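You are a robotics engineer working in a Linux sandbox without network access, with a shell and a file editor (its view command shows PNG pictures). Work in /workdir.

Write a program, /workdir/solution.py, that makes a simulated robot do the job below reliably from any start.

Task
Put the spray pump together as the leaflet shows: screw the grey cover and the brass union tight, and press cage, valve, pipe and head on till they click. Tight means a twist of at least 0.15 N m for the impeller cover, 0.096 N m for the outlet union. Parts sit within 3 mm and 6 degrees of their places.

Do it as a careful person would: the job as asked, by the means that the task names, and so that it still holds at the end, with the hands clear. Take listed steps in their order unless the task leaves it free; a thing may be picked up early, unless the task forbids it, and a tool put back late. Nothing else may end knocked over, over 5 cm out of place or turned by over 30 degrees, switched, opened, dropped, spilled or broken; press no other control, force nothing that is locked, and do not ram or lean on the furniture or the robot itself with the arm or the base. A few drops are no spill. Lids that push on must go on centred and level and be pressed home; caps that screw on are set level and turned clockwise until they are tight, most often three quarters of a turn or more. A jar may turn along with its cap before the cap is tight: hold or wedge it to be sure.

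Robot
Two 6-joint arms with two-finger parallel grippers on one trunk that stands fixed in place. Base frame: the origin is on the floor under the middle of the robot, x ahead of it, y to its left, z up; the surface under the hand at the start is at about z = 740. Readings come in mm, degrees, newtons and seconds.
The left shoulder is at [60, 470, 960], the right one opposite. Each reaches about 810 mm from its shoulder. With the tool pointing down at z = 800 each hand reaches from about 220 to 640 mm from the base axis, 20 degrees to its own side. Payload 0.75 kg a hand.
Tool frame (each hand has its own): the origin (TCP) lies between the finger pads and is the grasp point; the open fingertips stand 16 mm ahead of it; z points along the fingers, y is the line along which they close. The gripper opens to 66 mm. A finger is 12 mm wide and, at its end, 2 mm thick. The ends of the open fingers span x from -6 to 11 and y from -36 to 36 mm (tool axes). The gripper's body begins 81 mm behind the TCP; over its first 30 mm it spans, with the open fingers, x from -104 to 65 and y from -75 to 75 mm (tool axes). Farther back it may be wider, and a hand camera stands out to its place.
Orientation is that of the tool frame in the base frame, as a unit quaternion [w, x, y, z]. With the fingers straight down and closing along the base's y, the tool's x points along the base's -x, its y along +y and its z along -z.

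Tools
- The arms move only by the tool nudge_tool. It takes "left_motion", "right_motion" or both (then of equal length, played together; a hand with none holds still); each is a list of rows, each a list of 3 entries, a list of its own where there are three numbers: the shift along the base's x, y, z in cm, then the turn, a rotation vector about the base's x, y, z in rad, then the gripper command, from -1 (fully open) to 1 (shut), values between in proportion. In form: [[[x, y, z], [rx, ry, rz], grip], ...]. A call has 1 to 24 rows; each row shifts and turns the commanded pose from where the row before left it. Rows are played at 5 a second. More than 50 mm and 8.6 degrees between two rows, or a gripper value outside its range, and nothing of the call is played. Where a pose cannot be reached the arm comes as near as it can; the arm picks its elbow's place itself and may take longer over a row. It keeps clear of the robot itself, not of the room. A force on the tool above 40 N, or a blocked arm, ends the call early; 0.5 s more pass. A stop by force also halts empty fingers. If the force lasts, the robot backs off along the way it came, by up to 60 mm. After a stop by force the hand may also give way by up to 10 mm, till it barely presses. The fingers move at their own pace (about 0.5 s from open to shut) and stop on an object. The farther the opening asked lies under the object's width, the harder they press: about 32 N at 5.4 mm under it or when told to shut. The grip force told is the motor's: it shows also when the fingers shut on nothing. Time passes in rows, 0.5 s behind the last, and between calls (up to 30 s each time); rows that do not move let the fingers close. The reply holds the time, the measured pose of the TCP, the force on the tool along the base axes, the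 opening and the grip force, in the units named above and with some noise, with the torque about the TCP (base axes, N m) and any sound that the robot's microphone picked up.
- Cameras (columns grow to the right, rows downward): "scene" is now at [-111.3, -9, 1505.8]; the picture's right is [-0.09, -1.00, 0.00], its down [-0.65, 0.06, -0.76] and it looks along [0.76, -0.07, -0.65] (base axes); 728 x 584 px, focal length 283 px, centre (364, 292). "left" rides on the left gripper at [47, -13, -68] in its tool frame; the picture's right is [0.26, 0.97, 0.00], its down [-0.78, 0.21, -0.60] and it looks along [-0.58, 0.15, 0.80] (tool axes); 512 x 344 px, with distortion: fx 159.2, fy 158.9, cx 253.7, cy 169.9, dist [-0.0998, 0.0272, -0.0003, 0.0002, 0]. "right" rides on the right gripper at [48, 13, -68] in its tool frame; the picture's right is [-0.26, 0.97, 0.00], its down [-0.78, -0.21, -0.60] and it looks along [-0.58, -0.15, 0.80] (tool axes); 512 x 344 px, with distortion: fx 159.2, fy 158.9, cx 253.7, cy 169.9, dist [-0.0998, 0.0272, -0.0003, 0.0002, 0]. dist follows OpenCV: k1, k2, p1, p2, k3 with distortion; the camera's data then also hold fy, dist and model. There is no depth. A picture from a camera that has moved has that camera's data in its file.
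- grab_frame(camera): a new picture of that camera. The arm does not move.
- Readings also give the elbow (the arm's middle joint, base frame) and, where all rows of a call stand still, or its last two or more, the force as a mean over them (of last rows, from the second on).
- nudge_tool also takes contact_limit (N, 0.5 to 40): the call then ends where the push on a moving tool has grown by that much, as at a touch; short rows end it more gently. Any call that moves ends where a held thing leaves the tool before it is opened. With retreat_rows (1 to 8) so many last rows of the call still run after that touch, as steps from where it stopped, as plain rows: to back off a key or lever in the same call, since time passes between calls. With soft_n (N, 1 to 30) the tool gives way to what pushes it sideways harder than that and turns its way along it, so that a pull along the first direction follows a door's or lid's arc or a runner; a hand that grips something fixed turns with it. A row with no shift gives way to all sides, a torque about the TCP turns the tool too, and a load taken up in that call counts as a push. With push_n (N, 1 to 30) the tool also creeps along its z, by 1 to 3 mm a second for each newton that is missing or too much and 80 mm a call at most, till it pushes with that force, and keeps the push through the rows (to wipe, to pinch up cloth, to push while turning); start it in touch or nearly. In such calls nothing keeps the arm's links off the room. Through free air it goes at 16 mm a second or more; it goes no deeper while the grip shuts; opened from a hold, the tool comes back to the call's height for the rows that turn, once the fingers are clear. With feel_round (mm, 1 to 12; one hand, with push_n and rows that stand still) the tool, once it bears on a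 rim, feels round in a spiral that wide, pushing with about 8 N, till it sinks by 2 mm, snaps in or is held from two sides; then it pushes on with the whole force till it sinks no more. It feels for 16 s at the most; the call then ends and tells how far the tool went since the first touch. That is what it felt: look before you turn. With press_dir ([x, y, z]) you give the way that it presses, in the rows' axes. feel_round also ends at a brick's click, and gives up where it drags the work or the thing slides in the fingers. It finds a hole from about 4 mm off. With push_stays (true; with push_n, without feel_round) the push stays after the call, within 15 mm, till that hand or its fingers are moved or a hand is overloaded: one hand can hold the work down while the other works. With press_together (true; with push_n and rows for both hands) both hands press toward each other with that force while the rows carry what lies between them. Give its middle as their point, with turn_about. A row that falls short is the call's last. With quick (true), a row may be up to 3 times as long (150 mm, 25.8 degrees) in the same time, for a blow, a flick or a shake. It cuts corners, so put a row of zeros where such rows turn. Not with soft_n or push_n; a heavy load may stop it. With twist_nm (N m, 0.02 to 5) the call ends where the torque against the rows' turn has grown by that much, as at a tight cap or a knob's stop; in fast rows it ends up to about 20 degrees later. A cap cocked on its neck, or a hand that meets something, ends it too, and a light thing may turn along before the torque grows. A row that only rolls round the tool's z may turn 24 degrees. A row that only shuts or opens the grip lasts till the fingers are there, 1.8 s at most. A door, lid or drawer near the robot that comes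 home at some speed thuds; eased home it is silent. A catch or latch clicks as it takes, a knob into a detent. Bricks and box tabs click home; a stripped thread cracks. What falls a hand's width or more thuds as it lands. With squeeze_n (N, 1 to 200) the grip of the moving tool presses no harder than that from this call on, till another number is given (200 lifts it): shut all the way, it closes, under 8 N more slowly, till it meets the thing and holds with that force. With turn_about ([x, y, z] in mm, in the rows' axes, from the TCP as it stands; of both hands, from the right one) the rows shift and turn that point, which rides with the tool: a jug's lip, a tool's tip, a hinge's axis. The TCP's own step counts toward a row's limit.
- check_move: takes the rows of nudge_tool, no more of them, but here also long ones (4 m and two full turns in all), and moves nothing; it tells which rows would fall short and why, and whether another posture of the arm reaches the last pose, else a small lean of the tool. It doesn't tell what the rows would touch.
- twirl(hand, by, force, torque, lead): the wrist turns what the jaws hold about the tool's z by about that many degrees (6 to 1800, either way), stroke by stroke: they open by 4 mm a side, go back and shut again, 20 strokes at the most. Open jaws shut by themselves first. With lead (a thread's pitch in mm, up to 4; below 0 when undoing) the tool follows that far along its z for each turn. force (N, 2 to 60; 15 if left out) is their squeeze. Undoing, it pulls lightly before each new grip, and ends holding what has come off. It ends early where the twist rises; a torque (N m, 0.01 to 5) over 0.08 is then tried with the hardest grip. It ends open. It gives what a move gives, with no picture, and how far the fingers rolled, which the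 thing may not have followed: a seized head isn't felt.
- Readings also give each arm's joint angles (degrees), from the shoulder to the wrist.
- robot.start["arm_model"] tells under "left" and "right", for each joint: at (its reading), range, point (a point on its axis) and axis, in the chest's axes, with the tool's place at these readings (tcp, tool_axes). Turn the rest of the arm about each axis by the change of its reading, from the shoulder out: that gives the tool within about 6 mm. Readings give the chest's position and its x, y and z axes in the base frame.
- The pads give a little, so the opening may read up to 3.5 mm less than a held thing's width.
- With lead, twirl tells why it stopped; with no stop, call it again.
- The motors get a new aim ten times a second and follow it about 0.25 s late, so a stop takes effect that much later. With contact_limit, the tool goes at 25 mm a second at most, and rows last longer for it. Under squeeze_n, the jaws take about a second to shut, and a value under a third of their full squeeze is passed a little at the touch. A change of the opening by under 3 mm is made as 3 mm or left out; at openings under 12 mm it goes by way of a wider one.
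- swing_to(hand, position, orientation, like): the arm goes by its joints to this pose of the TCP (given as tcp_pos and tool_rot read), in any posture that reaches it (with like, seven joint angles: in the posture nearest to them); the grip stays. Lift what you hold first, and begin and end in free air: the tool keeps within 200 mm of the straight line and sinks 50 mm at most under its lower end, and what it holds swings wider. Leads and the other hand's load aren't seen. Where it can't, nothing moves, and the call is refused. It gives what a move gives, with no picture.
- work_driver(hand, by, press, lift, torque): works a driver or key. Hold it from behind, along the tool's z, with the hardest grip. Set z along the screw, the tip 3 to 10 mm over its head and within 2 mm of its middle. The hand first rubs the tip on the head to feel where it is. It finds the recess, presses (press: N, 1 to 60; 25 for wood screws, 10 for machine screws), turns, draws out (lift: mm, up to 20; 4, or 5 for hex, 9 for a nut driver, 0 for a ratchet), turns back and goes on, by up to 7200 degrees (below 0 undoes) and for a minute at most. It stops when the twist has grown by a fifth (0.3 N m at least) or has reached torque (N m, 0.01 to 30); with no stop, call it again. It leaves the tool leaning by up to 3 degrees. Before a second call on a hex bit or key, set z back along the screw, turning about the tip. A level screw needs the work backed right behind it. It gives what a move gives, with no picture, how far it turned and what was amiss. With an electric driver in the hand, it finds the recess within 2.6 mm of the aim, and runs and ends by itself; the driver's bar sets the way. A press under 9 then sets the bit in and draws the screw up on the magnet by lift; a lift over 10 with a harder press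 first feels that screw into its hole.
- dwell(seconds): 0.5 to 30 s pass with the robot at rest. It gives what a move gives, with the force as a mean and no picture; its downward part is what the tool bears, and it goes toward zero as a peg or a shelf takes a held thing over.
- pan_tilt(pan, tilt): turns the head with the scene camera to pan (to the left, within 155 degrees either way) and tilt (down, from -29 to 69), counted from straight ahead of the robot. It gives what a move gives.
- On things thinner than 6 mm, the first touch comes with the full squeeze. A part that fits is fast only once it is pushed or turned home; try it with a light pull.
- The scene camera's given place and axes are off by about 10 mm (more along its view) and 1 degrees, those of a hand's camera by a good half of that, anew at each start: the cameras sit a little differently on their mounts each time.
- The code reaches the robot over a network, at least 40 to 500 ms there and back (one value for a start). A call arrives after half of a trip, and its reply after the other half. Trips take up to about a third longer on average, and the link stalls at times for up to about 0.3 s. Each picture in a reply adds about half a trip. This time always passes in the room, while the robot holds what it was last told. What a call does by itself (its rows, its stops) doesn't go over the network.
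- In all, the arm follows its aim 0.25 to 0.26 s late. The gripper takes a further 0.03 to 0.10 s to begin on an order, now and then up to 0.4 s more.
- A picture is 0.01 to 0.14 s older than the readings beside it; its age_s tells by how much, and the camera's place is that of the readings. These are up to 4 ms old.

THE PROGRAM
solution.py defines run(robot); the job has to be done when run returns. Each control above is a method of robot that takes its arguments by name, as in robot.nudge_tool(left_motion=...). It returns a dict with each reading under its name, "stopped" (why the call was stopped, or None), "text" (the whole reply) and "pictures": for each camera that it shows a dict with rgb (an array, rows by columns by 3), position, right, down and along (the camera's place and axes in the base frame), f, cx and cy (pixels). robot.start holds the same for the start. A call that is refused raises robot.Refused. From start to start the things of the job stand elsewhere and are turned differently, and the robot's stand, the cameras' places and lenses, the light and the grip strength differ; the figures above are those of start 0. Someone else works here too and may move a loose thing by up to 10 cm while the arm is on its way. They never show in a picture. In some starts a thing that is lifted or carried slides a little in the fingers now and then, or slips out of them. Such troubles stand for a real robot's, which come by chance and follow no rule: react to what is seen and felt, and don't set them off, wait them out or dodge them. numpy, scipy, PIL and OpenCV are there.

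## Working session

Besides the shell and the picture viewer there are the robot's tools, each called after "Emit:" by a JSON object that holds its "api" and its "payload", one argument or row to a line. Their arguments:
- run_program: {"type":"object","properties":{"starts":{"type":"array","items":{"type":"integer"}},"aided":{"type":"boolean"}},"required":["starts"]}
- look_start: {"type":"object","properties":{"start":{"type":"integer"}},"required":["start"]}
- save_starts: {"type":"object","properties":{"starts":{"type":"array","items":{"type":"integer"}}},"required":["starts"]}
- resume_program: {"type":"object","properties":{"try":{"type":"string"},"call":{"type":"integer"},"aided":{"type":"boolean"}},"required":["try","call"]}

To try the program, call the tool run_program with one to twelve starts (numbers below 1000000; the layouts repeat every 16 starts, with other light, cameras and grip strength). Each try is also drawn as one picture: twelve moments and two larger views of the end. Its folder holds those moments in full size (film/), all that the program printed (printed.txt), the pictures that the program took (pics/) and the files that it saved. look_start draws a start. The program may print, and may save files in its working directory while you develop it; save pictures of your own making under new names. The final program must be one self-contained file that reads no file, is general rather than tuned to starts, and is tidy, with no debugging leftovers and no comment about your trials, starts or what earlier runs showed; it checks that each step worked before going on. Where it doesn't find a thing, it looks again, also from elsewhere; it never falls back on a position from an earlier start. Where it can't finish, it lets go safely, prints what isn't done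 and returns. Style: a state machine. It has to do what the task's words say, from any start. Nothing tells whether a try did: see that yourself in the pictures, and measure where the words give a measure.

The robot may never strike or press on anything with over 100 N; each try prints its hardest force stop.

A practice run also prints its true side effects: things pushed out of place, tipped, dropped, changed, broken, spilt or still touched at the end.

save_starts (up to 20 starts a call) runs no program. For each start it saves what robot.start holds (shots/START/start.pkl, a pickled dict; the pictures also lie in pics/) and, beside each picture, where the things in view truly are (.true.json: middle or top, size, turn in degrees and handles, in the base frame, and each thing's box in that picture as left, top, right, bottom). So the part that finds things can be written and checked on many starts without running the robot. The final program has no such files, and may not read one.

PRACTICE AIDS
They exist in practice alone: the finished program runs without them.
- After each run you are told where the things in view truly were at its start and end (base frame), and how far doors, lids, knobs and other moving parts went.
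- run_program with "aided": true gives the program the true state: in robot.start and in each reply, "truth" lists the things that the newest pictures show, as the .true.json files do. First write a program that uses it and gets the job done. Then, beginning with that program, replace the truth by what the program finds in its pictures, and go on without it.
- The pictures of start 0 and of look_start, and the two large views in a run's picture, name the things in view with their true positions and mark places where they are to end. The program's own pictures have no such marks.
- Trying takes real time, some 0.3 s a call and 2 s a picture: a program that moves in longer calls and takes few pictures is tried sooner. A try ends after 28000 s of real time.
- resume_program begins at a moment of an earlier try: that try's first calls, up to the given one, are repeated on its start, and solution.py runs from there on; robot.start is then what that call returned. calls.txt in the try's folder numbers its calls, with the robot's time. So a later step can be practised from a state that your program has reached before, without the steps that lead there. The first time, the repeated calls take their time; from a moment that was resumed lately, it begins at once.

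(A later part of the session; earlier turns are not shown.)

```bash
cd /workdir && cat src/e_world.py
```

```text
# ------------------------------------------------------------------ what is where

def adjoint(T):
    """Takes a twist from the frame T to the frame that T is given in."""
    R = T[:3, :3]
    return np.block([[R, np.cross(T[:3, 3], R.T).T], [np.zeros((3, 3)), R]])


def doubt(shift, turn, axes=np.eye(3), about=(0, 0, 0)):
    """The covariance of a twist, from spreads in mm and degrees along and about axes through a point."""
    to_own = adjoint(pose(axes, about))
    return to_own @ np.diag(np.r_[np.broadcast_to(shift, 3), np.radians(np.broadcast_to(turn, 3))] ** 2) @ to_own.T


class Part:
    """A part of the pump. Its place is kept relative to its holder: an arm, the pump's body or the room (None)."""

    def __init__(self, name, slot):
        self.name, self.slot, self.solids = name, slot, SHAPES[name]
        self.height = max(solid.high for solid in self.solids)
        self.rims = np.concatenate([solid.rims.reshape(-1, 3) for solid in self.solids])
        self.tint, self.shade, self.rests, self.least_share = LOOKS[name]
        self.holder, self.local = None, None
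        self.found, self.guesses, self.dead_ends = False, [], []
        self.fastened = self.done = False

    @property
    def rides(self):
        """Whether the part has become one with the body."""
        return self.done and self.holder is not None

    @property
    def pose(self):
        return self.local if self.holder is None else self.holder.pose @ self.local

    @property
    def axis(self):
        return self.pose[:3, 2]

    def point(self, height, x=0.0):
        return apply(self.pose, [x, 0, height])

    @property
    def middle(self):
        return self.point(self.height / 2)

    @property
    def tilt(self):
        return angle_between(self.axis, UP)

    def distance(self, points, T):
        """How far points lie from the part when it is at pose T."""
        own = apply(inverse(T), points)
        return min(solid.distance(own).min() for solid in self.solids)

    def doubt(self, shift, turn, T):
        """The spread of the part at pose T along the room's axes and about its middle. The body stays level."""
        if self.name == "body":
            turn = np.minimum(turn, [0.5, 0.5, 180])
        return doubt(shift, turn, T[:3, :3].T, UP * self.height / 2)


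class World:
    """A Kalman filter over the arms' joint errors, the cameras' mounts and the places of the parts."""

    STEADY_ERROR = np.array([2.2, 2.0, 2.0, 3.8, 3.0, 3.0])
    PASSING_ERROR = np.array([0.07, 0.07, 0.09, 0.15, 0.15, 0.15])

    def __init__(self, robot):
        self.robot, readings = robot, dict(robot.start)
        self.arms = [Arm(robot, side, readings) for side in ("left", "right")]
        slots = (slice(k, k + 6) for k in itertools.count(0, 6))
        self.slots = {arm: (next(slots), next(slots), next(slots)) for arm in self.arms}
        self.parts = {name: Part(name, next(slots)) for name in SHAPES}
        self.body, self.size = self.parts["body"], next(slots).start
        self.cov = np.zeros((self.size, self.size))
        self.passing = {arm: np.zeros(6) for arm in self.arms}
        self.last_look = {arm: arm.q for arm in self.arms}
        for arm, (steady, passing, mount) in self.slots.items():
            self.cov[steady, steady] = np.diag(self.STEADY_ERROR ** 2)
            self.cov[passing, passing] = np.diag(self.PASSING_ERROR ** 2)
            self.cov[mount, mount] = doubt([4, 4, 10], 0.45)
            # The joints' errors tilt the tool by degrees, but at the fingertips they cancel to within a few mm.
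            J = np.zeros((3, self.size))
            J[:, steady] = arm.jacobian(WORKING_POSTURE)[:3] * math.radians(1000)
            self.correct(J, np.eye(3) / 4 ** 2, np.zeros(3))

    def known(self):
        """The parts that have a place, be it only the one where they were last."""
        return [part for part in self.parts.values() if part.local is not None]

    def missing(self):
        return [part for part in self.parts.values() if not part.found]

    def held(self, arm):
        return next((part for part in self.known() if part.holder is arm), None)

    # the filter

    def sensitivity(self, thing):
        """How the twist of a tool or a part, in its own frame, follows the filter's state."""
        J = np.zeros((6, self.size))
        if isinstance(thing, Arm):
            steady, passing, _ = self.slots[thing]
            per_degree = thing.jacobian(thing.q) * np.repeat([1000, 1], 3)[:, None] * math.radians(1)
            J[:, steady] = J[:, passing] = adjoint(pose(thing.pose[:3, :3].T)) @ per_degree
        elif thing is not None:
            J = adjoint(inverse(thing.local)) @ self.sensitivity(thing.holder)
            J[:, thing.slot] += np.eye(6)
        return J

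    def as_seen(self, arm, thing):
        """A tool's or a part's pose in the camera's frame, and how its twist there follows the filter's state."""
        camera = adjoint(inverse(arm.mount)) @ self.sensitivity(arm)
        camera[:, self.slots[arm][2]] += np.eye(6)
        M = inverse(arm.camera) @ thing.pose
        return M, self.sensitivity(thing) - adjoint(inverse(M)) @ camera

    def correct(self, J, information, pull):
        gain = self.cov @ J.T @ np.linalg.inv(np.eye(len(J)) + information @ J @ self.cov @ J.T)
        change = gain @ pull
        self.cov -= gain @ information @ J @ self.cov
        self.cov = (self.cov + self.cov.T) / 2
        for arm, (steady, passing, mount) in self.slots.items():
            arm.offset = arm.offset + change[steady] + change[passing]
            self.passing[arm] += change[passing]
            arm.mount = arm.mount @ from_twist(change[mount])
        for part in self.known():
            part.local = part.local @ from_twist(change[part.slot])

    def assume(self, part, point, direction, value, spread):
        """Takes in that a point of a part (or, for None, its axis) has about this value along a direction of its holder."""
        own = direction @ part.local[:3, :3]
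        J = np.zeros((1, self.size))
        J[0, part.slot] = np.r_[0, 0, 0, np.cross(UP, own)] if point is None else np.r_[own, np.cross(point, own)]
        now = direction @ (part.local[:3, 2] if point is None else apply(part.local, point))
        self.correct(J, np.eye(1) / spread ** 2, np.array([value - now]) / spread ** 2)

    def put(self, part, T, spread, holder=None):
        """Starts a part's estimate afresh."""
        part.holder, part.local = holder, T if holder is None else inverse(holder.pose) @ T
        part.found, part.guesses = True, []
        self.cov[part.slot] = self.cov[:, part.slot] = 0
        self.cov[part.slot, part.slot] = spread

    def loosen(self, part, shift, turn):
        """Allows that a part has moved by about so much along and about the room's axes."""
        self.cov[part.slot, part.slot] += part.doubt(shift, turn, part.pose)

    def hand_over(self, part, holder):
        local = part.pose if holder is None else inverse(holder.pose) @ part.pose
        F = np.eye(self.size)
        F[part.slot] = self.sensitivity(part) - adjoint(inverse(local)) @ self.sensitivity(holder)
        self.cov = F @ self.cov @ F.T
        part.holder, part.local = holder, local

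    def forget(self, part):
        if part.holder is not None:
            self.hand_over(part, None)
        part.found, part.guesses = False, []

    def rest(self, part):
        """Takes in that a loose part rests on the table or a board, and that it stands or lies level if it nearly does."""
        is_body = part is self.body
        if part.tilt < 8:
            for direction in np.eye(3)[:2]:
                self.assume(part, None, direction, 0, math.radians(0.2 if is_body else 2))
        elif abs(part.tilt - 90) < 8 and 90 in part.rests:
            self.assume(part, None, UP, 0, math.radians(4))
        lowest = np.zeros(3) if part.tilt < 8 else part.rims[(part.rims @ part.local[2, :3]).argmin()]
        floor, spread = (TABLE, 0.3) if is_body else (BOSS, 10) if part.name == "seal" else (TABLE + 5, 5)
        if is_body or apply(part.local, lowest)[2] < DECK - 15:
            self.assume(part, lowest, UP, floor, spread)

    # pictures

    def snap(self, arm, blank=True):
        """Takes a picture. The passing part of the joints' errors fades with the way that the arm has come."""
        reply = self.robot.grab_frame(camera=arm.side)
        shot = reply["pictures"][arm.side]
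        picture = Picture(shot)
        axes = Rotation.from_matrix(np.c_[shot["right"], shot["down"], shot["along"]]).as_matrix()
        arm.note(pose(axes, shot["position"]) @ inverse(arm.told_mount))
        arm.listen(reply)
        passing, kept = self.slots[arm][1], 0.9 * math.exp(-norm(arm.q - self.last_look[arm]) / 25)
        self.cov[passing] *= kept
        self.cov[:, passing] *= kept
        self.cov[passing, passing] += np.diag(self.PASSING_ERROR ** 2) * (1 - kept ** 2)
        arm.offset = arm.offset - (1 - kept) * self.passing[arm]
        self.passing[arm] *= kept
        self.last_look[arm] = arm.q
        if blank:
            picture.blank([apply(inverse(arm.mount), hull) for side in (-1, 1) for hull in Finger(side, arm.gap).hulls])
            picture.balance(arm.camera)
        return picture

    def see_fingers(self, arm):
        """Finds how the camera sits on its mount from where the fingers show."""
        picture = self.snap(arm, blank=False)
        M, J = self.as_seen(arm, arm)
        fit = picture.fit([Finger(side, arm.gap) for side in (-1, 1)], M, J @ self.cov @ J.T)
        if fit.agreement > 0.7:
            self.correct(J, 0.3 * fit.information, 0.3 * fit.pull)
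        return fit.agreement > 0.7

    def screens(self, arm, part):
        """The parts that may hide the given one, posed in the camera's frame."""
        to_camera = inverse(arm.camera)
        return [(other.solids, to_camera @ other.pose) for other in self.known() if other.found and other is not part]

    def rating(self, picture, part, fit):
        """How well a fit shows the part: above 0.65 if its edges agree, or half agree and its colour is there."""
        if fit.size < 12 or fit.agreement < 0.33:
            return 0.0
        share = picture.likeness(picture.stain(part.tint), part.solids, fit.pose)[0]
        return fit.agreement + max(0.1, 0.5 * share) if part.done or share >= part.least_share else 0.0

    def see(self, arm, picture, part, doubted=False):
        """Improves the estimates with a part's outline, if the picture shows it where it is believed to be.

        A doubted part is taken to have shifted if it fits clearly better a little way off.
        """
        M, J = self.as_seen(arm, part)
        spread, screens = J @ self.cov @ J.T, self.screens(arm, part)
        fit = picture.fit(part.solids, M, spread, screens)
        if doubted and fit.agreement < 0.8:
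            slip = part.doubt([3, 3, 0.3] if part is self.body and part.holder is None else 2.5, 6, part.pose)
            wider = picture.fit(part.solids, M, spread + slip, screens)
            if wider.agreement > max(0.62, fit.agreement + 0.16) and wider.size > max(20, 0.8 * fit.size):
                self.cov[part.slot, part.slot] += slip
                fit = wider
        good = fit.surprise < 5 and self.rating(picture, part, fit) > 0.65
        if good:
            self.correct(J, fit.information, fit.pull)
        return good

    def adopt(self, arm, picture, part, T, holder=None):
        """Starts a part's estimate from a pose at which a picture shows it."""
        self.put(part, T, part.doubt(20 if holder is None else 3, 6, T), holder)
        M, J = self.as_seen(arm, part)
        fit = picture.fit(part.solids, M, part.doubt(2, 3, T), self.screens(arm, part), np.zeros(6))
        self.correct(J, fit.information, fit.pull)
        if holder is None:
            self.rest(part)

    def refind(self, arm, picture, part, poses, shift, turn):
        """Tries poses for a part that is not quite where it was believed, and keeps the best if it fits."""
        to_camera, screens = inverse(arm.camera), self.screens(arm, part)
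        fits = [picture.fit(part.solids, to_camera @ T, part.doubt(shift, turn, T), screens) for T in poses]
        best = max(fits, key=lambda fit: self.rating(picture, part, fit) - 0.02 * fit.surprise)
        good = self.rating(picture, part, best) > 0.8
        if good:
            self.adopt(arm, picture, part, arm.camera @ best.pose, part.holder)
        return good

    def weigh(self, arm, part, poses):
        """Takes a picture and rates how well it shows a part about each of these poses."""
        picture, to_camera, screens = self.snap(arm), inverse(arm.camera), self.screens(arm, part)
        fits = [picture.fit(part.solids, to_camera @ T, part.doubt(3.5, 7, T), screens) for T in poses]
        self.see(arm, picture, part, doubted=True)
        return np.array([self.rating(picture, part, fit) for fit in fits])

    def rethink(self, part, T):
        self.put(part, T, part.doubt(6, 8, T), part.holder)

    def is_possible(self, part, T):
        """Whether a part may be at a pose: about within an arm's reach, and not ruled out."""
        middle = apply(T, UP * part.height / 2)
        return (min(norm((middle - arm.shoulder)[:2]) for arm in self.arms) < REACH
                and sum(norm(middle - place) < 25 for place in part.dead_ends) < 3)

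    def hunt(self, arm, picture, seen):
        """Looks for the missing parts. A guess counts once a second picture bears it out."""
        borne_out, seen = [], list(seen)
        for part in self.missing():
            for first in part.guesses:
                second = judge(picture, arm.camera, part, first.pose, 5, 4, self.body)
                if min(first.merit, second.merit) > 0.8 and first.merit + second.merit > 2.1:
                    borne_out.append((first.merit + second.merit, part, inverse(arm.camera) @ second.pose))
        for _, part, M in sorted(borne_out, key=lambda entry: -entry[0]):
            T = arm.camera @ M
            core = apply(T, part.rims).mean(0, keepdims=True)
            rivals = [other for other in seen if other is not self.body or part.tint == other.tint]
            if not part.found and all(norm(other.middle - core) > 14 and other.distance(core, other.pose) > 2 for other in rivals):
                self.adopt(arm, picture, part, T)
                seen.append(part)
        for part in self.missing():
            fresh = spot(picture, arm.camera, part, self.body, seen)
            part.guesses = [guess for guess in fresh if guess.merit > 0.8 and self.is_possible(part, guess.pose)][:8] + part.guesses[:4]
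```

```bash
cd /workdir && cat src/g_skills.py
```

```text
# ------------------------------------------------------------------ skills

class Hands:
    """Moves that are steered by what the hand cameras see and the joints feel."""

    def __init__(self, robot):
        self.world = World(robot)
        self.plan = Planner(self.world)
        self.body, self.busy, self.last_seen = self.world.body, set(self.world.arms), []

    # getting about

    def move(self, arm, path):
        """Follows a path. It goes on after a stop for a load that only slid in the fingers."""
        for _ in range(3):
            stopped = arm.follow(path)
            if not stopped:
                return
            if "left the tool" not in stopped or arm.gap < 2:
                break
            path = path[min(np.argmin([norm(q - arm.q) for q in path]) + 1, len(path) - 1):]
            path = arm.joint_path(path[0]) + path[1:]
        raise Trouble(f"the {arm.side} arm was stopped ({stopped})")

    def travel(self, arm, T):
        """Takes an arm to a pose, once the other is out of its way."""
        for other in self.busy - {arm}:
            self.park(other)
        self.busy.add(arm)
        self.move(arm, self.plan.way(arm, T))

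    def park(self, arm):
        arm.opening = FULL_GAP
        self.move(arm, self.plan.way(arm, pose(tool_axes(arm.sign * 15), [400, -arm.sign * 400, 950])))
        self.busy.discard(arm)

    def withdraw(self, arm, by=40, back=1.0):
        """Draws the hand up and back; where no straight way is within reach, the shoulder lifts it."""
        try:
            path = arm.line_path(shifted(arm.pose, by * unit(1.5 * UP - back * arm.pose[:3, 2])), step=6)
        except Trouble:
            path = arm.joint_path(np.clip(arm.q - [0, by / 8, 0, 0, 0, 0], JOINT_LOW, JOINT_HIGH), step=8)
        self.move(arm, path)

    def steer(self, arm, goal, within, *parts, tries=3):
        """Looks and corrects until the tool is at the pose that goal() gives."""
        floor = -math.inf

        def aim():
            return shifted(goal(), max(0, floor - goal()[2, 3]) * UP)

        def is_there(factor):
            return norm((arm.pose[:3, 3] - aim()[:3, 3]) * [1, 1, 0.3]) < within * factor

        for _ in range(tries):
            self.look(arm, *parts)
            if is_there(1):
                break
            for _ in range(4):
                if arm.push > 6:
                    arm.press(0, apply(arm.pose, PAD))
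                    floor = arm.pose[2, 3] + 1
                if arm.inch(aim()) or is_there(0.8):
                    break

    def approach(self, arm, T, step=5.0, within=1.3):
        """Closes in on a pose in short steps that keep to the line. Returns whether a touch ended it."""
        back = unit(arm.pose[:3, 3] - T[:3, 3])
        back, stalls = UP if back[2] > 0.9 or norm(arm.pose[:3, 3] - T[:3, 3]) < 8 else back, 0

        def left():
            return (arm.pose[:3, 3] - T[:3, 3]) @ back

        for _ in range(40):
            before = left()
            if before < 1:
                break
            stride = min(step, max(2, before / 2))
            stopped = arm.inch(shifted(T, back * (before - stride)), upright=1.5)
            stalls = stalls + 1 if before - left() < 0.3 * stride else 0
            if stopped or arm.push > 9 or (stalls > 1 and arm.push > 4):
                return True
            for _ in range(2):
                on_line = shifted(T, back * left())
                if norm(arm.pose[:3, 3] - on_line[:3, 3]) > within:
                    arm.inch(on_line)
        return False

    # looking

    def look(self, arm, *first, hunt=False):
        """Takes a picture and returns the parts that it shows where they are believed to be."""
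        picture, eye = self.world.snap(arm), arm.camera[:3, 3]
        near = [part for part in self.world.known() if part not in first and norm(part.middle - eye) < 330]
        near.sort(key=lambda part: norm(part.middle - eye))
        self.last_seen = seen = []
        for part in [*first, *near]:
            doubted = part in first and not part.rides
            if part.found and (self.world.see(arm, picture, part, doubted)
                               or doubted and self.world.refind(arm, picture, part, *self.mishaps(arm, part))):
                seen.append(part)
        if hunt:
            self.world.hunt(arm, picture, seen)
        return seen

    def mishaps(self, arm, part):
        """Poses that a part may have got into unnoticed, and the spreads in mm and degrees about each."""
        if part is self.body and part.holder is None:
            neck = pose(p=[NECK, 0, 0])
            return [part.pose @ neck @ pose(rot_z(turn)) @ inverse(neck) for turn in range(-60, 41, 10)], [7, 7, 1], 5
        if part.holder is arm:
            pad = arm.pose @ pose(p=PAD)
            return [pad @ pose(rot_y(swing)) @ inverse(pad) @ part.pose for swing in (0, -15, 15, -32, 32, -50, 50)], 3.5, 7
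        if part.holder is self.body:
            seat = SEATS[part.name]
            upright = [pose(p=[seat.x, 0, height]) for height in {seat.home, seat.stop, seat.entry}]
            tips = [pose(rot_y(18), [0, 0, seat.entry - 2])] + [pose(rot_y(20), [10, 0, seat.entry - 4])] * (part.name == "seal")
            askew = [pose(rot_z(heading), [seat.x, 0, 0]) @ T for heading in range(0, 360, 45) for T in tips]
            return [self.body.pose @ T for T in upright + askew * (not part.fastened)], 2.5, 6
        return [part.pose], 5, 6

    def scan(self, point, distance, count, **wishes):
        """Brings the camera that suits best to views of a point, one after the other, and yields its arm."""
        choices = [(arm, self.plan.views(arm, point, distance, count, **wishes)) for arm in self.world.arms]
        choices = [(np.mean([view.cost for view in views]) + norm(point - arm.shoulder) / 100 - 2 * (arm in self.busy), arm, views)
                   for arm, views in choices if views]
        for _, arm, views in cheapest(choices)[:1]:
            for view in views:
                arm.opening = FULL_GAP
                self.travel(arm, view.tool)
                yield arm

    def find(self, part, point, distance, count):
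        """Looks about a point until a missing part is found."""
        for arm in self.scan(point, distance, count):
            self.look(arm, hunt=True)
            if part.found:
                break
        return part.found

    def confirm(self, part):
        """Whether a part is to be seen about where it is believed to be."""
        return any(part in self.look(arm, part) for arm in self.scan(part.middle, 200, 2))

    def tell_attitude(self, part):
        """Looks at the union from the sides and keeps the attitude that fits best, for its two ends look much alike."""
        middle = (part.pose @ COLLAR)[:3, 3]
        turns = [rot_z(heading) @ rot_y(tilt) for tilt in part.rests for heading in (range(0, 360, 20) if tilt % 180 else [0])]
        poses = [part.pose, part.pose @ END_FOR_END] + [pose(R, middle) @ inverse(COLLAR) for R in turns]
        marks = np.r_[0.05, np.zeros(len(poses) - 1)]
        for arm in self.scan(part.middle, 135, 3, across=part.axis):
            marks += self.world.weigh(arm, part, poses)
            best = poses[marks.argmax()]
            if angle_between(best[:3, 2], part.axis) > 25:
                self.world.rethink(part, best)
                self.look(arm, part)
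            if all(mark < marks.max() - 0.35 for mark, T in zip(marks, poses) if angle_between(T[:3, 2], best[:3, 2]) > 35):
                break

    def inspect(self, part):
        """Looks from the side at a part that was left on the body. Returns whether it was seen there."""
        sightings = 0
        for arm in self.scan(part.point(part.height * 0.7), 150, 3, slope=20 if part.name == "impeller" else 50):
            sightings += part in self.look(arm, self.body, part)
            if sightings == 2:
                break
        return sightings > 0

    # taking and letting go

    def take(self, part, hold):
        """Closes the fingers on a part. The tool's pose follows the part's estimate on the way."""
        arm, grip, axis = hold.arm, hold.grip, part.axis
        offset = hold.tool[:3, 3] - part.point(grip.height, grip.x)

        def goal(back=0.0):
            turn = turn_onto(axis, part.axis)
            T = pose(turn @ hold.tool[:3, :3], part.point(grip.height, grip.x) + turn @ offset)
            return shifted(T, back * unit(UP - T[:3, 2]))

        arm.opening = wide_open(grip)
        self.travel(arm, goal(45))
        if part not in self.look(arm, part):
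            self.move(arm, arm.line_path(goal(36), step=8))
            if part not in self.look(arm, part):
                raise Trouble("it is no longer where it was")
        self.move(arm, arm.line_path(goal(22), step=8))
        self.steer(arm, lambda: goal(22), 2.0, part, tries=2)
        if arm.joints_for(goal()) is None:
            raise Trouble("it is out of reach from this side")
        short = 10 if grip.wall else 0
        if self.approach(arm, goal(short)) and norm(arm.pose[:3, 3] - goal(short)[:3, 3]) > 9:
            raise Trouble("something is in the fingers' way")
        self.steer(arm, lambda: goal(short), 1.3, part, tries=2)
        if grip.wall and part.tilt > 9:
            self.approach(arm, shifted(goal(), -2 * UP), step=3)
        elif grip.wall:
            self.approach(arm, shifted(goal(), -5 * UP), step=3)
            self.bear_down(arm, 9, apply(arm.pose, PAD))
        elif arm.push > 6:
            arm.press(2, apply(arm.pose, PAD))
        arm.open_to(grip.opening, rows=4)
        if arm.gap > grip.width + 4 and part is not self.body:
            arm.open_to(wide_open(grip), rows=3)
            raise Trouble("the fingers close on something wider")
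        self.world.loosen(part, [2, 2, 0.7], 4)
        self.world.hand_over(part, arm)
        if grip.wall:
            part.local = about_pad(turn_onto(part.local[:3, 2], unit(part.local[:3, 2] * [1, 0, 1]))) @ part.local
        self.world.assume(part, np.array([grip.x, 0, grip.height]), np.eye(3)[1], grip_point(arm, grip)[1], 1 if grip.wall else 0.5)
        self.world.assume(part, None, np.eye(3)[1], 0, 1 / part.height)
        for other in self.world.known():
            if other.holder is None:
                self.world.loosen(other, [0.7, 0.7, 0], 0.5)
        if grip.wall:
            self.world.loosen(part, 1, 4)
        else:
            self.look(arm, part)

    def unjam(self, arm):
        """Turns the held part nearly upright about its foot, so that it comes off its peg and does not lift the board."""
        part = self.world.held(arm)
        T = swung(arm.pose, turn_onto(part.axis, unit(3 * UP + part.axis)), part.point(0))
        if self.plan.strain(arm, T) < math.inf:
            self.move(arm, arm.line_path(shifted(T, 3 * UP), step=4, turn=3))

    def check_hold(self, arm, grip, *others):
        """Makes sure that the part is still in the hand, and sees how it sits there."""
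        part = self.world.held(arm)
        if arm.gap < max(1.5, 0.8 * grip.width - 4):
            raise Trouble("it is not in the hand")
        self.world.loosen(part, 0.7, 2)
        seen = self.look(arm, part, *others)
        is_felt = not grip.opening and arm.gap < grip.width + 3
        is_seen = part in seen and norm(apply(part.local, [grip.x, 0, grip.height]) - grip_point(arm, grip)) < 13
        if not (is_felt or is_seen):
            raise Trouble("it is not to be seen in the hand")
        return seen

    def let_go(self, arm, holder=None):
        part = self.world.held(arm)
        self.world.hand_over(part, holder)
        arm.open_to(arm.gap + RELEASE + 1, rows=3)
        self.world.loosen(part, [2, 2, 3], 4)
        if part.name == "seal":
            self.work_loose(arm)
        self.withdraw(arm)

    def work_loose(self, arm):
        """Lifts a little. A fingertip that is wedged between seal and neck would lift the body, so it is rocked free."""
        self.withdraw(arm, 13)
        for _ in range(6):
            if arm.push > -4:
                break
            for by in (10, -20, 20, -20, 10):
                arm.roll(by, 10, rest=0)
            self.world.loosen(self.body, [3, 3, 0], 2)
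            self.withdraw(arm, 2)

    def set_down(self, arm, grip):
        """Sets the held part down on the table, where and how it suits best."""
        part = self.world.held(arm)
        T = self.plan.laying(arm, part, grip.width)

        def goal(above):
            return shifted(T, (TABLE + above - apply(T @ part.local, part.rims)[:, 2].min()) * UP)

        self.travel(arm, goal(45))
        self.check_hold(arm, grip)
        self.move(arm, arm.line_path(goal(10), step=6))
        self.approach(arm, goal(-1), step=3, within=4)
        self.let_go(arm)

    def drag(self, part):
        """Pinches the near side of a part that is too far to be taken, and draws it a little way towards a handier place."""
        for _ in range(2):
            arm, T = self.plan.dragging(part)
            offset, arm.opening = T[:3, 3] - part.middle, FULL_GAP
            self.travel(arm, shifted(T, 25 * UP))
            if part not in self.look(arm, part):
                raise Trouble("it is no longer where it was")

        def goal(above=0.0):
            return pose(T[:3, :3], part.middle + offset + above * UP)

        self.move(arm, arm.line_path(goal(8), step=6))
        self.steer(arm, goal, 1.5, part)
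        way = 35 * unit((self.plan.spare_spot(arm, part) - part.middle) * [1, 1, 0]) + 6 * UP
        end = swung(arm.pose, turn_onto(arm.pose[:3, 2], arm.pose[:3, 2] - 0.15 * UP), apply(arm.pose, TIPS * UP))
        path = arm.line_path(shifted(end, way), step=3)
        try:
            arm.open_to(0, rows=8, squeeze_n=4)
            arm.follow(path)
        finally:
            arm.open_to(FULL_GAP, rows=3, squeeze_n=200)
        self.withdraw(arm)

    # fitting

    def station(self, part):
        """The point of a part's seat at the height of the body's foot, in line with the part that leads it."""
        seat = SEATS[part.name]
        point = self.body.point(0, seat.x)
        if seat.on != "body":
            leader = self.world.parts[seat.on]
            point[:2] = leader.point(leader.height)[:2]
        return point

    def standing(self, part):
        """How far a part's foot is off its seat's axis, and how high it is."""
        foot = part.pose[:3, 3] - self.station(part)
        return norm(foot[:2]), foot[2]

    def lean(self, part):
        """The level way from a seat's axis on the body to the middle of the part that belongs there."""
        return (part.middle - self.body.point(0, SEATS[part.name].x)) * [1, 1, 0]

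    def insert(self, arm, grip):
        """Lowers the held part into its seat, as far as it goes by itself."""
        part = self.world.held(arm)
        seat = SEATS[part.name]
        T = self.plan.seating(arm, part, part.local, grip).tool
        if T is None:
            raise Trouble("it sits badly in the hand")
        last = (T @ part.local)[2, 3] - self.station(part)[2]
        marks = [self.body] + [self.world.parts[seat.on]] * (seat.on != "body")
        top = max(seat.entry, self.body.height, marks[-1].point(marks[-1].height)[2] - TABLE)
        outward = unit(T[:3, 1] * [1, 1, 0]) * arm.sign * bool(grip.wall)
        overhang = -apply(inverse(part.local), [PAD[0], 0, TIPS])[2]
        axis = unit(UP + np.clip((overhang + 5) / 45, 0.09, 0.2) * outward)

        def goal(height, aside=np.zeros(3)):
            R = turn_onto(T[:3, :3] @ part.local[:3, 2], axis) @ T[:3, :3]
            return pose(R, self.station(part) + aside + height * UP - R @ part.local[:3, 3])

        self.travel(arm, self.plan.peep(arm, goal(top + 28), self.station(part) + top * UP))
        if self.body not in self.check_hold(arm, grip, *marks):
            raise Trouble("the body is not to be seen")
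        self.move(arm, arm.line_path(goal(top + 20), step=10))
        self.move(arm, arm.line_path(goal(top + 9), step=6))
        self.steer(arm, lambda: goal(top + 7), 1.5, part, *marks, tries=2)
        inside = seat.entry - 6.5 if grip.wall else max(seat.stop - 1, seat.entry - 4.5)
        for count, aside in enumerate([np.zeros(3)] * 2 + [1.3 * rot_z(heading)[:, 0] for heading in (0, 180, 90, 270)]):
            above = seat.entry + (4 if grip.wall else 2.5), aside + 1.3 * outward
            self.approach(arm, goal(*above), step=4)
            self.steer(arm, lambda: goal(*above), 0.7, part, *marks)
            if grip.wall:
                # The seal's far side dips behind the neck first; drawing the seal back then centres it.
                self.approach(arm, goal(seat.entry - 1.5, above[1]), step=2, within=0.8)
                arm.inch(goal(seat.entry - 2, aside - 1.5 * outward))
            touched = self.approach(arm, goal(inside, aside - 0.5 * outward), step=2, within=2 if grip.wall else 0.8)
            self.world.loosen(self.body, [0.5, 0.5, 0], 0.5)
            self.check_hold(arm, grip, *marks)
            off, height = self.standing(part)
            height -= (1.5 + grip.wall * math.sin(math.radians(part.tilt))) * bool(grip.wall)
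            is_narrow = seat.x == OUTLET
            is_low = height < seat.entry + (-2 if seat.stop < seat.entry - 4 else 0 if is_narrow else 1)
            if is_low and off < (1.6 if count == 0 and touched and is_narrow else 2.5) and part.tilt < 12 + angle_between(axis, UP):
                break
            if touched:
                arm.press(0, part.middle)
            self.move(arm, arm.line_path(goal(seat.entry + 8), step=4))
        else:
            raise Trouble("it does not go in")
        if grip.wall:
            arm.press(0, apply(arm.pose, PAD))
        elif not touched:
            self.approach(arm, goal(max(last, seat.stop - 1)), step=4, within=2)

    def bear_down(self, arm, force, point):
        for _ in range(3):
            if arm.push < force - 3:
                arm.press(force, point)

    def press(self, arm, point, forces, travel):
        """Presses harder and harder at a point that rides with the tool, until something clicks or gives too far."""
        own, start = apply(inverse(arm.pose), point), point
        for force in forces:
            if arm.clicked or start[2] - point[2] > travel + 4 or norm((start - point)[:2]) > 7:
                break
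            stopped = arm.press(force, point)
            point = apply(arm.pose, own)
            if stopped:
                break
        arm.press(0, point)

    def reach_down(self, arm, part, height, opening, roll=None):
        """Brings the open fingertips straight down to a height on a part that stands on the body; gives that goal."""
        R = self.plan.from_above(arm, part, part.point(height), opening)
        if roll is not None:
            R = R @ rot_z(roll - arm.solve(pose(R, part.point(height) + TIPS * UP))[5])

        def goal(above=0.0):
            return pose(R, part.point(height) + (TIPS + above) * UP)

        clear = part.height - height
        arm.opening = opening
        self.travel(arm, goal(clear + 30))
        self.look(arm, self.body, part)
        self.move(arm, arm.line_path(goal(clear + 8), step=6))
        self.steer(arm, lambda: goal(clear + 6), 1.0, self.body, part)
        self.approach(arm, goal(), step=4)
        return goal

    def nearest_arm(self, point):
        return min(self.world.arms, key=lambda arm: norm(point - arm.shoulder))

    def push_down(self, part, forces):
        """Presses a part down with the fingertips on its shoulder. Returns whether it clicked."""
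        seat, arm = SEATS[part.name], self.nearest_arm(part.middle)
        arm.clicked = False
        self.reach_down(arm, part, seat.shoulder.height - 1, seat.shoulder.opening)
        self.press(arm, arm.pose[:3, 3] - TIPS * UP, forces, self.standing(part)[1] - seat.home + 2)
        self.world.loosen(part, [1, 1, 4], 3)
        self.withdraw(arm)
        return arm.clicked

    def straighten(self, part):
        """Brings a part that leans with its riser back over the outlet: the fingers close round that place from two sides."""
        arm, grip = self.nearest_arm(part.middle), GRIPS[part.name][0]
        goal = self.reach_down(arm, part, grip.height - 5, wide_open(grip), roll=-45)
        for turn in (0, 90):
            arm.roll(turn)
            self.steer(arm, lambda: shifted(goal(), -self.lean(part)) @ pose(rot_z(turn)), 0.8, self.body, part)
            arm.open_to(grip.width, rows=3)
            arm.open_to(wide_open(grip), rows=3)
            self.world.loosen(part, [2, 2, 0.3], 2)
        self.withdraw(arm)

    def screw(self, part, limit):
        """Turns a part in strokes: clockwise until it is tight, or back for a limit below 0. Returns the turn and the twist."""
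        thread, seat, arm = THREADS[part.name], SEATS[part.name], self.nearest_arm(part.middle)
        opening, wound = min(thread.width * 1.2 + 4, FULL_GAP), -math.copysign(160, limit)
        goal = self.reach_down(arm, part, thread.height, opening, roll=wound)
        turned = twist = 0.0
        for _ in range(12):
            arm.roll(wound - arm.q[5])
            self.steer(arm, goal, 1.0, self.body, part)
            arm.open_to(0)
            if abs(arm.gap - thread.width) > 4:
                arm.open_to(opening)
                raise Trouble("the fingers do not close on it")
            start = arm.q[5]
            for _ in range(3):
                self.bear_down(arm, thread.push, part.middle)
                if limit < 0:
                    arm.roll(np.clip(limit - turned - arm.q[5] + start, -100, 0), 8)
                elif arm.roll(100, 5, twist_nm=0.16) or arm.read("moment")[2] > 0.22:
                    twist = self.tighten(arm, part, thread.twist)
                    break
            stroke = arm.q[5] - start
            turned += stroke
            arm.ease()
            arm.open_to(opening)
            height = np.clip(part.local[2, 3] - stroke / thread.turn * (seat.stop - seat.home), seat.home, seat.stop)
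            part.local = shifted(part.local, (height - part.local[2, 3]) * UP)
            self.world.loosen(part, [0.3, 0.3, 1], 1)
            self.world.loosen(self.body, [2, 2, 0], 2.5)
            if twist >= thread.twist or abs(turned) > abs(limit) - 20:
                break
        self.withdraw(arm)
        return turned, twist

    def tighten(self, arm, part, wanted):
        """Turns on slowly while the body is pressed to the table, and returns the twist that was reached."""
        self.bear_down(arm, 20, part.middle)
        twists = [0.0]
        while min(twists[-2:]) < wanted and max(twists) < wanted + 0.08 and len(twists) < 14 and arm.q_read[5] < 168:
            arm.roll(0.7 + (twists[-1] < wanted) * (2 * (wanted - twists[-1]) + 0.2 * len(twists)), 2)
            twists.append(arm.read("moment")[2])
        return max(twists)
```

```bash
cd /workdir && cat src/h_job.py
```

```text
# ------------------------------------------------------------------ the job

SURVEY = [(560, -280), (560, -80), (560, 100), (560, 270)]
OUTSKIRTS = [(x, y) for x in (250, 440, 650) for y in (-450, -270, -90, 90, 270, 420)]
FIRM_PUSHES = (6, 10, 14, 18, 22, 26, 30, 34, 37)
MOST_ROUNDS, MOST_BODY_MOVES, MOST_SECONDS = 24, 9, 8000


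class Job:
    """The state machine. Each state is a method that returns the next state, or None at the end."""

    def __init__(self, robot):
        self.robot, self.hands = robot, Hands(robot)
        self.world, self.plan, self.body = self.hands.world, self.hands.plan, self.hands.body
        self.steps = [self.body] + [self.world.parts[name] for name in SEATS]
        self.part, self.hold, self.failed_holds = self.body, None, []
        self.rounds = self.pushes = self.turned = self.body_moves = self.straightenings = 0

    def run(self):
        state = self.prepare
        while state is not None:
            try:
                state = state()
            except (Trouble, self.robot.Refused, ValueError, cv2.error) as trouble:
                print(f"{self.part.name}: {trouble}")
                self.rounds += 1
                state = None if state == self.finish else self.finish if self.rounds > MOST_ROUNDS + 3 else self.recover
        left = [part.name for part in self.steps[1:] if not part.done]
        print("Not done: " + ", ".join(left) if left else "The pump is put together.")

    def prepare(self):
        """Parks the arms and finds how their cameras sit."""
        for arm in self.world.arms:
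            arm.relax()
            self.hands.park(arm)
            sightings = 0
            for opening in (66, 42, 54, 30):
                if sightings < 2:
                    arm.open_to(opening, rows=3)
                    sightings += self.world.see_fingers(arm)
        return self.survey

    def survey(self):
        """Looks over the table for all the parts."""
        for x, y in SURVEY:
            for arm in self.hands.scan(np.array([x, y, BOARD]), 235, 2):
                self.hands.look(arm, hunt=True)
        return self.next_step

    def next_step(self):
        self.part = next((part for part in self.steps if not part.done), None)
        if self.part is None:
            self.part = self.body
            return self.finish
        self.failed_holds, self.rounds, self.pushes, self.turned = [], 0, 0, 0
        return self.locate if self.part is self.body else self.check_base

    def locate(self):
        """Finds the part afresh: where it was left or last seen, where it was glimpsed, and then all over the table."""
        part = self.part
        self.rounds += 1
        if self.rounds > MOST_ROUNDS or self.world.arms[0].readings["time"] > MOST_SECONDS:
            return self.finish
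        if part.holder is self.body:
            self.expect_at_seat(part)
            if self.hands.inspect(part):
                return self.assess
            self.world.forget(part)
            raise Trouble("it is not to be seen at its seat")
        is_loaded = any(other.holder is part for other in self.steps)
        if is_loaded and part.found and self.hands.confirm(part) or self.search(part):
            if part.name == "union":
                self.hands.tell_attitude(part)
            return self.assess
        if part is self.body or part.local is None or self.hands.standing(part)[0] > 40:
            return self.finish
        self.expect_at_seat(part)
        return self.accept if part.fastened else self.locate

    def search(self, part):
        """Follows each lead to a part with close views. Wide views give new leads, the nearest places first."""
        last = np.array([*SURVEY[1], BOARD]) if part.local is None else part.middle
        leads, followed = [] if part.local is None else [last], []
        for count, place in enumerate([last[:2], *sorted(SURVEY + OUTSKIRTS, key=lambda place: norm(last[:2] - place)), None]):
            for lead in leads:
                if part.found or all(norm(lead - other) > 30 for other in followed):
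                    followed.append(lead)
                    self.world.forget(part)
                    if self.hands.find(part, np.minimum(lead, [9e9, 9e9, TABLE + 30]), 230 if part is self.body else 165, 3):
                        return True
            for other in self.world.known() if count == 1 else ():
                if other.holder is None and other is not self.body:
                    self.world.forget(other)
            if place is not None:
                self.hands.find(part, np.array([*place, BOARD]), 235, 2)
            guesses = sorted(part.guesses, key=lambda guess: -guess.merit)[:2]
            leads = [part.middle] if part.found else [apply(guess.pose, UP * part.height / 2) for guess in guesses]
        return False

    def body_needs_moving(self):
        """Whether the body stands badly for the arms, while it can be taken without harm to what is on it."""
        parts, turn = self.world.parts, wrap(heading_of(self.body.pose[:3, 0]) - BENCH_HEADING)
        astray = norm(self.body.point(0, NECK) - self.plan.bench()) > 35 or abs(turn) > 32
        unsettled = any(part.holder is self.body and not part.done for part in parts.values())
        return astray and not unsettled and not parts["pipe"].done and self.body_moves < MOST_BODY_MOVES

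    def assess(self):
        """Decides from the part's place what it still needs."""
        part = self.part
        if part is self.body:
            return self.fetch if self.body_needs_moving() else self.accept
        seat = SEATS[part.name]
        off, height = self.hands.standing(part)
        if off > (9 if part.fastened else 4.5) or part.tilt > 14 or not seat.home - 6 < height < seat.entry + 2:
            part.fastened = False
            return self.fetch
        if part.holder is None:
            self.world.hand_over(part, self.body)
        leeway = 6 if part.fastened or self.pushes else 4.5 if seat.on == "body" else 2.5
        if (part.fastened or seat.fixing is None) and height < seat.home + leeway:
            is_leaning = part.name == "head" and norm(self.hands.lean(part)) > 2 and self.straightenings < 3
            return self.straighten if is_leaning else self.accept
        if seat.fixing == "screw":
            return self.screw
        return self.push if self.pushes < 2 else self.fetch

    def accept(self):
        part = self.part
        part.done = True
        if part is not self.body:
            seat = SEATS[part.name]
            spread = doubt([0.5, 0.5, 0.7], 1.0 if seat.fixing == "click" else 0.4)
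            self.world.put(part, self.body.pose @ pose(p=[seat.x, 0, seat.home]), spread, self.body)
        return self.next_step

    def fetch(self):
        """Takes the part and lifts it clear."""
        part, self.pushes, self.turned = self.part, 0, 0
        self.body_moves += part is self.body
        self.world.hand_over(part, None)
        self.hold = hold = self.plan.choose(part, self.failed_holds)
        if hold is None:
            return self.dead_end
        self.failed_holds.append(hold.tool[:3, :3])
        self.hands.take(part, hold)
        if part.name == "pipe" and 6 < part.tilt < 50:
            self.hands.unjam(hold.arm)
        self.hands.withdraw(hold.arm, 55 if part is self.body else 40, back=0)
        self.hands.check_hold(hold.arm, hold.grip)
        self.failed_holds.pop()
        return self.insert if hold.direct else self.set_down

    def dead_end(self):
        """A part that cannot be taken is looked at again, and the body makes way for it; after that it is dragged."""
        part = self.part
        is_again = any(norm(part.middle - place) < 25 for place in part.dead_ends)
        part.dead_ends.append(part.middle)
        if not is_again or is_over(self.body, part.middle):
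            raise Trouble("there is no way to take it")
        self.hands.drag(part)
        return self.locate

    def set_down(self):
        self.hands.set_down(self.hold.arm, self.hold.grip)
        return self.locate

    def insert(self):
        """Brings the part into its seat. One that clicks is pressed home before it is let go."""
        part, arm, seat = self.part, self.hold.arm, SEATS[self.part.name]
        arm.clicked = False
        self.hands.insert(arm, self.hold.grip)
        if seat.fixing:
            self.hands.press(arm, part.middle, FIRM_PUSHES if seat.fixing == "click" else (6,), seat.stop - seat.home + 3)
            self.world.loosen(self.body, [1.5, 1.5, 0], 1.5)
        part.fastened = seat.fixing == "click" and arm.clicked
        self.hands.let_go(arm, self.body)
        return self.locate

    def expect_at_seat(self, part):
        seat = SEATS[part.name]
        height = seat.home if part.fastened else seat.stop
        self.world.put(part, pose(p=self.hands.station(part) + height * UP), doubt([1, 1, 2.5], 3), self.body)

    def screw(self):
        """Screws the part down. It is tight if the twist comes at the thread's end; sooner, it is cocked."""
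        part, thread = self.part, THREADS[self.part.name]
        turned, twist = self.hands.screw(part, max(300, thread.turn + 600 - self.turned))
        self.turned += turned
        print(f"{part.name}: turned by {self.turned:.0f} degrees to a twist of {twist:.2f} N m")
        part.fastened = twist >= thread.twist and self.turned > thread.turn / 2
        if part.name == "union" and twist < thread.twist / 2:
            print("union: its thread does not take, so it is the wrong way round")
            self.world.rethink(part, part.pose @ END_FOR_END)
            return self.fetch
        return self.locate if part.fastened else self.unscrew

    def unscrew(self):
        self.hands.screw(self.part, -min(self.turned, THREADS[self.part.name].turn) - 120)
        return self.fetch

    def push(self):
        """Presses on a part that stands too high or has not clicked."""
        clicks = SEATS[self.part.name].fixing == "click"
        self.pushes += 1
        if self.hands.push_down(self.part, FIRM_PUSHES + (44,) * (self.pushes - 1) if clicks else (4, 7)) and clicks:
            self.part.fastened = True
        return self.locate

    def straighten(self):
        self.straightenings += 1
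        self.hands.straighten(self.part)
        return self.locate

    def recover(self):
        """Frees the hands after trouble: a part that is still held is set down."""
        part = self.part
        for arm in self.world.arms:
            is_shut = part.holder is arm or arm.opening == 0
            if part.holder is arm:
                self.failed_holds.append(self.hold.tool[:3, :3])
                try:
                    self.hands.withdraw(arm, 35, back=0)
                    self.hands.check_hold(arm, self.hold.grip)
                    self.hands.set_down(arm, self.hold.grip)
                except Trouble:
                    self.world.forget(part)
                    if part is not self.body and self.hands.standing(part)[0] < 40:
                        self.expect_at_seat(part)
            if arm in self.hands.busy and arm.pose[2, 3] < TABLE + 200:
                if is_shut:
                    arm.open_to(max(arm.opening, arm.gap + RELEASE))
                self.hands.withdraw(arm)
        self.hands.last_seen = []
        return self.locate if part is self.body else self.check_base

    def check_base(self):
        """Makes sure of the body's place and, after trouble, that the part on which the next one goes is still there."""
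        if not (self.body in self.hands.last_seen or self.hands.confirm(self.body) or self.search(self.body)):
            return self.finish
        leader = self.world.parts[SEATS[self.part.name].on]
        self.body.done = not self.body_needs_moving()
        if self.rounds and leader.name in ("valve", "pipe") and not self.hands.inspect(leader):
            leader.done = False
        return self.locate if leader.done and self.body.done else self.next_step

    def finish(self):
        for arm in self.world.arms:
            if self.world.held(arm) is not None:
                self.hands.let_go(arm)
            self.hands.park(arm)


def run(robot):
    Job(robot).run()
```

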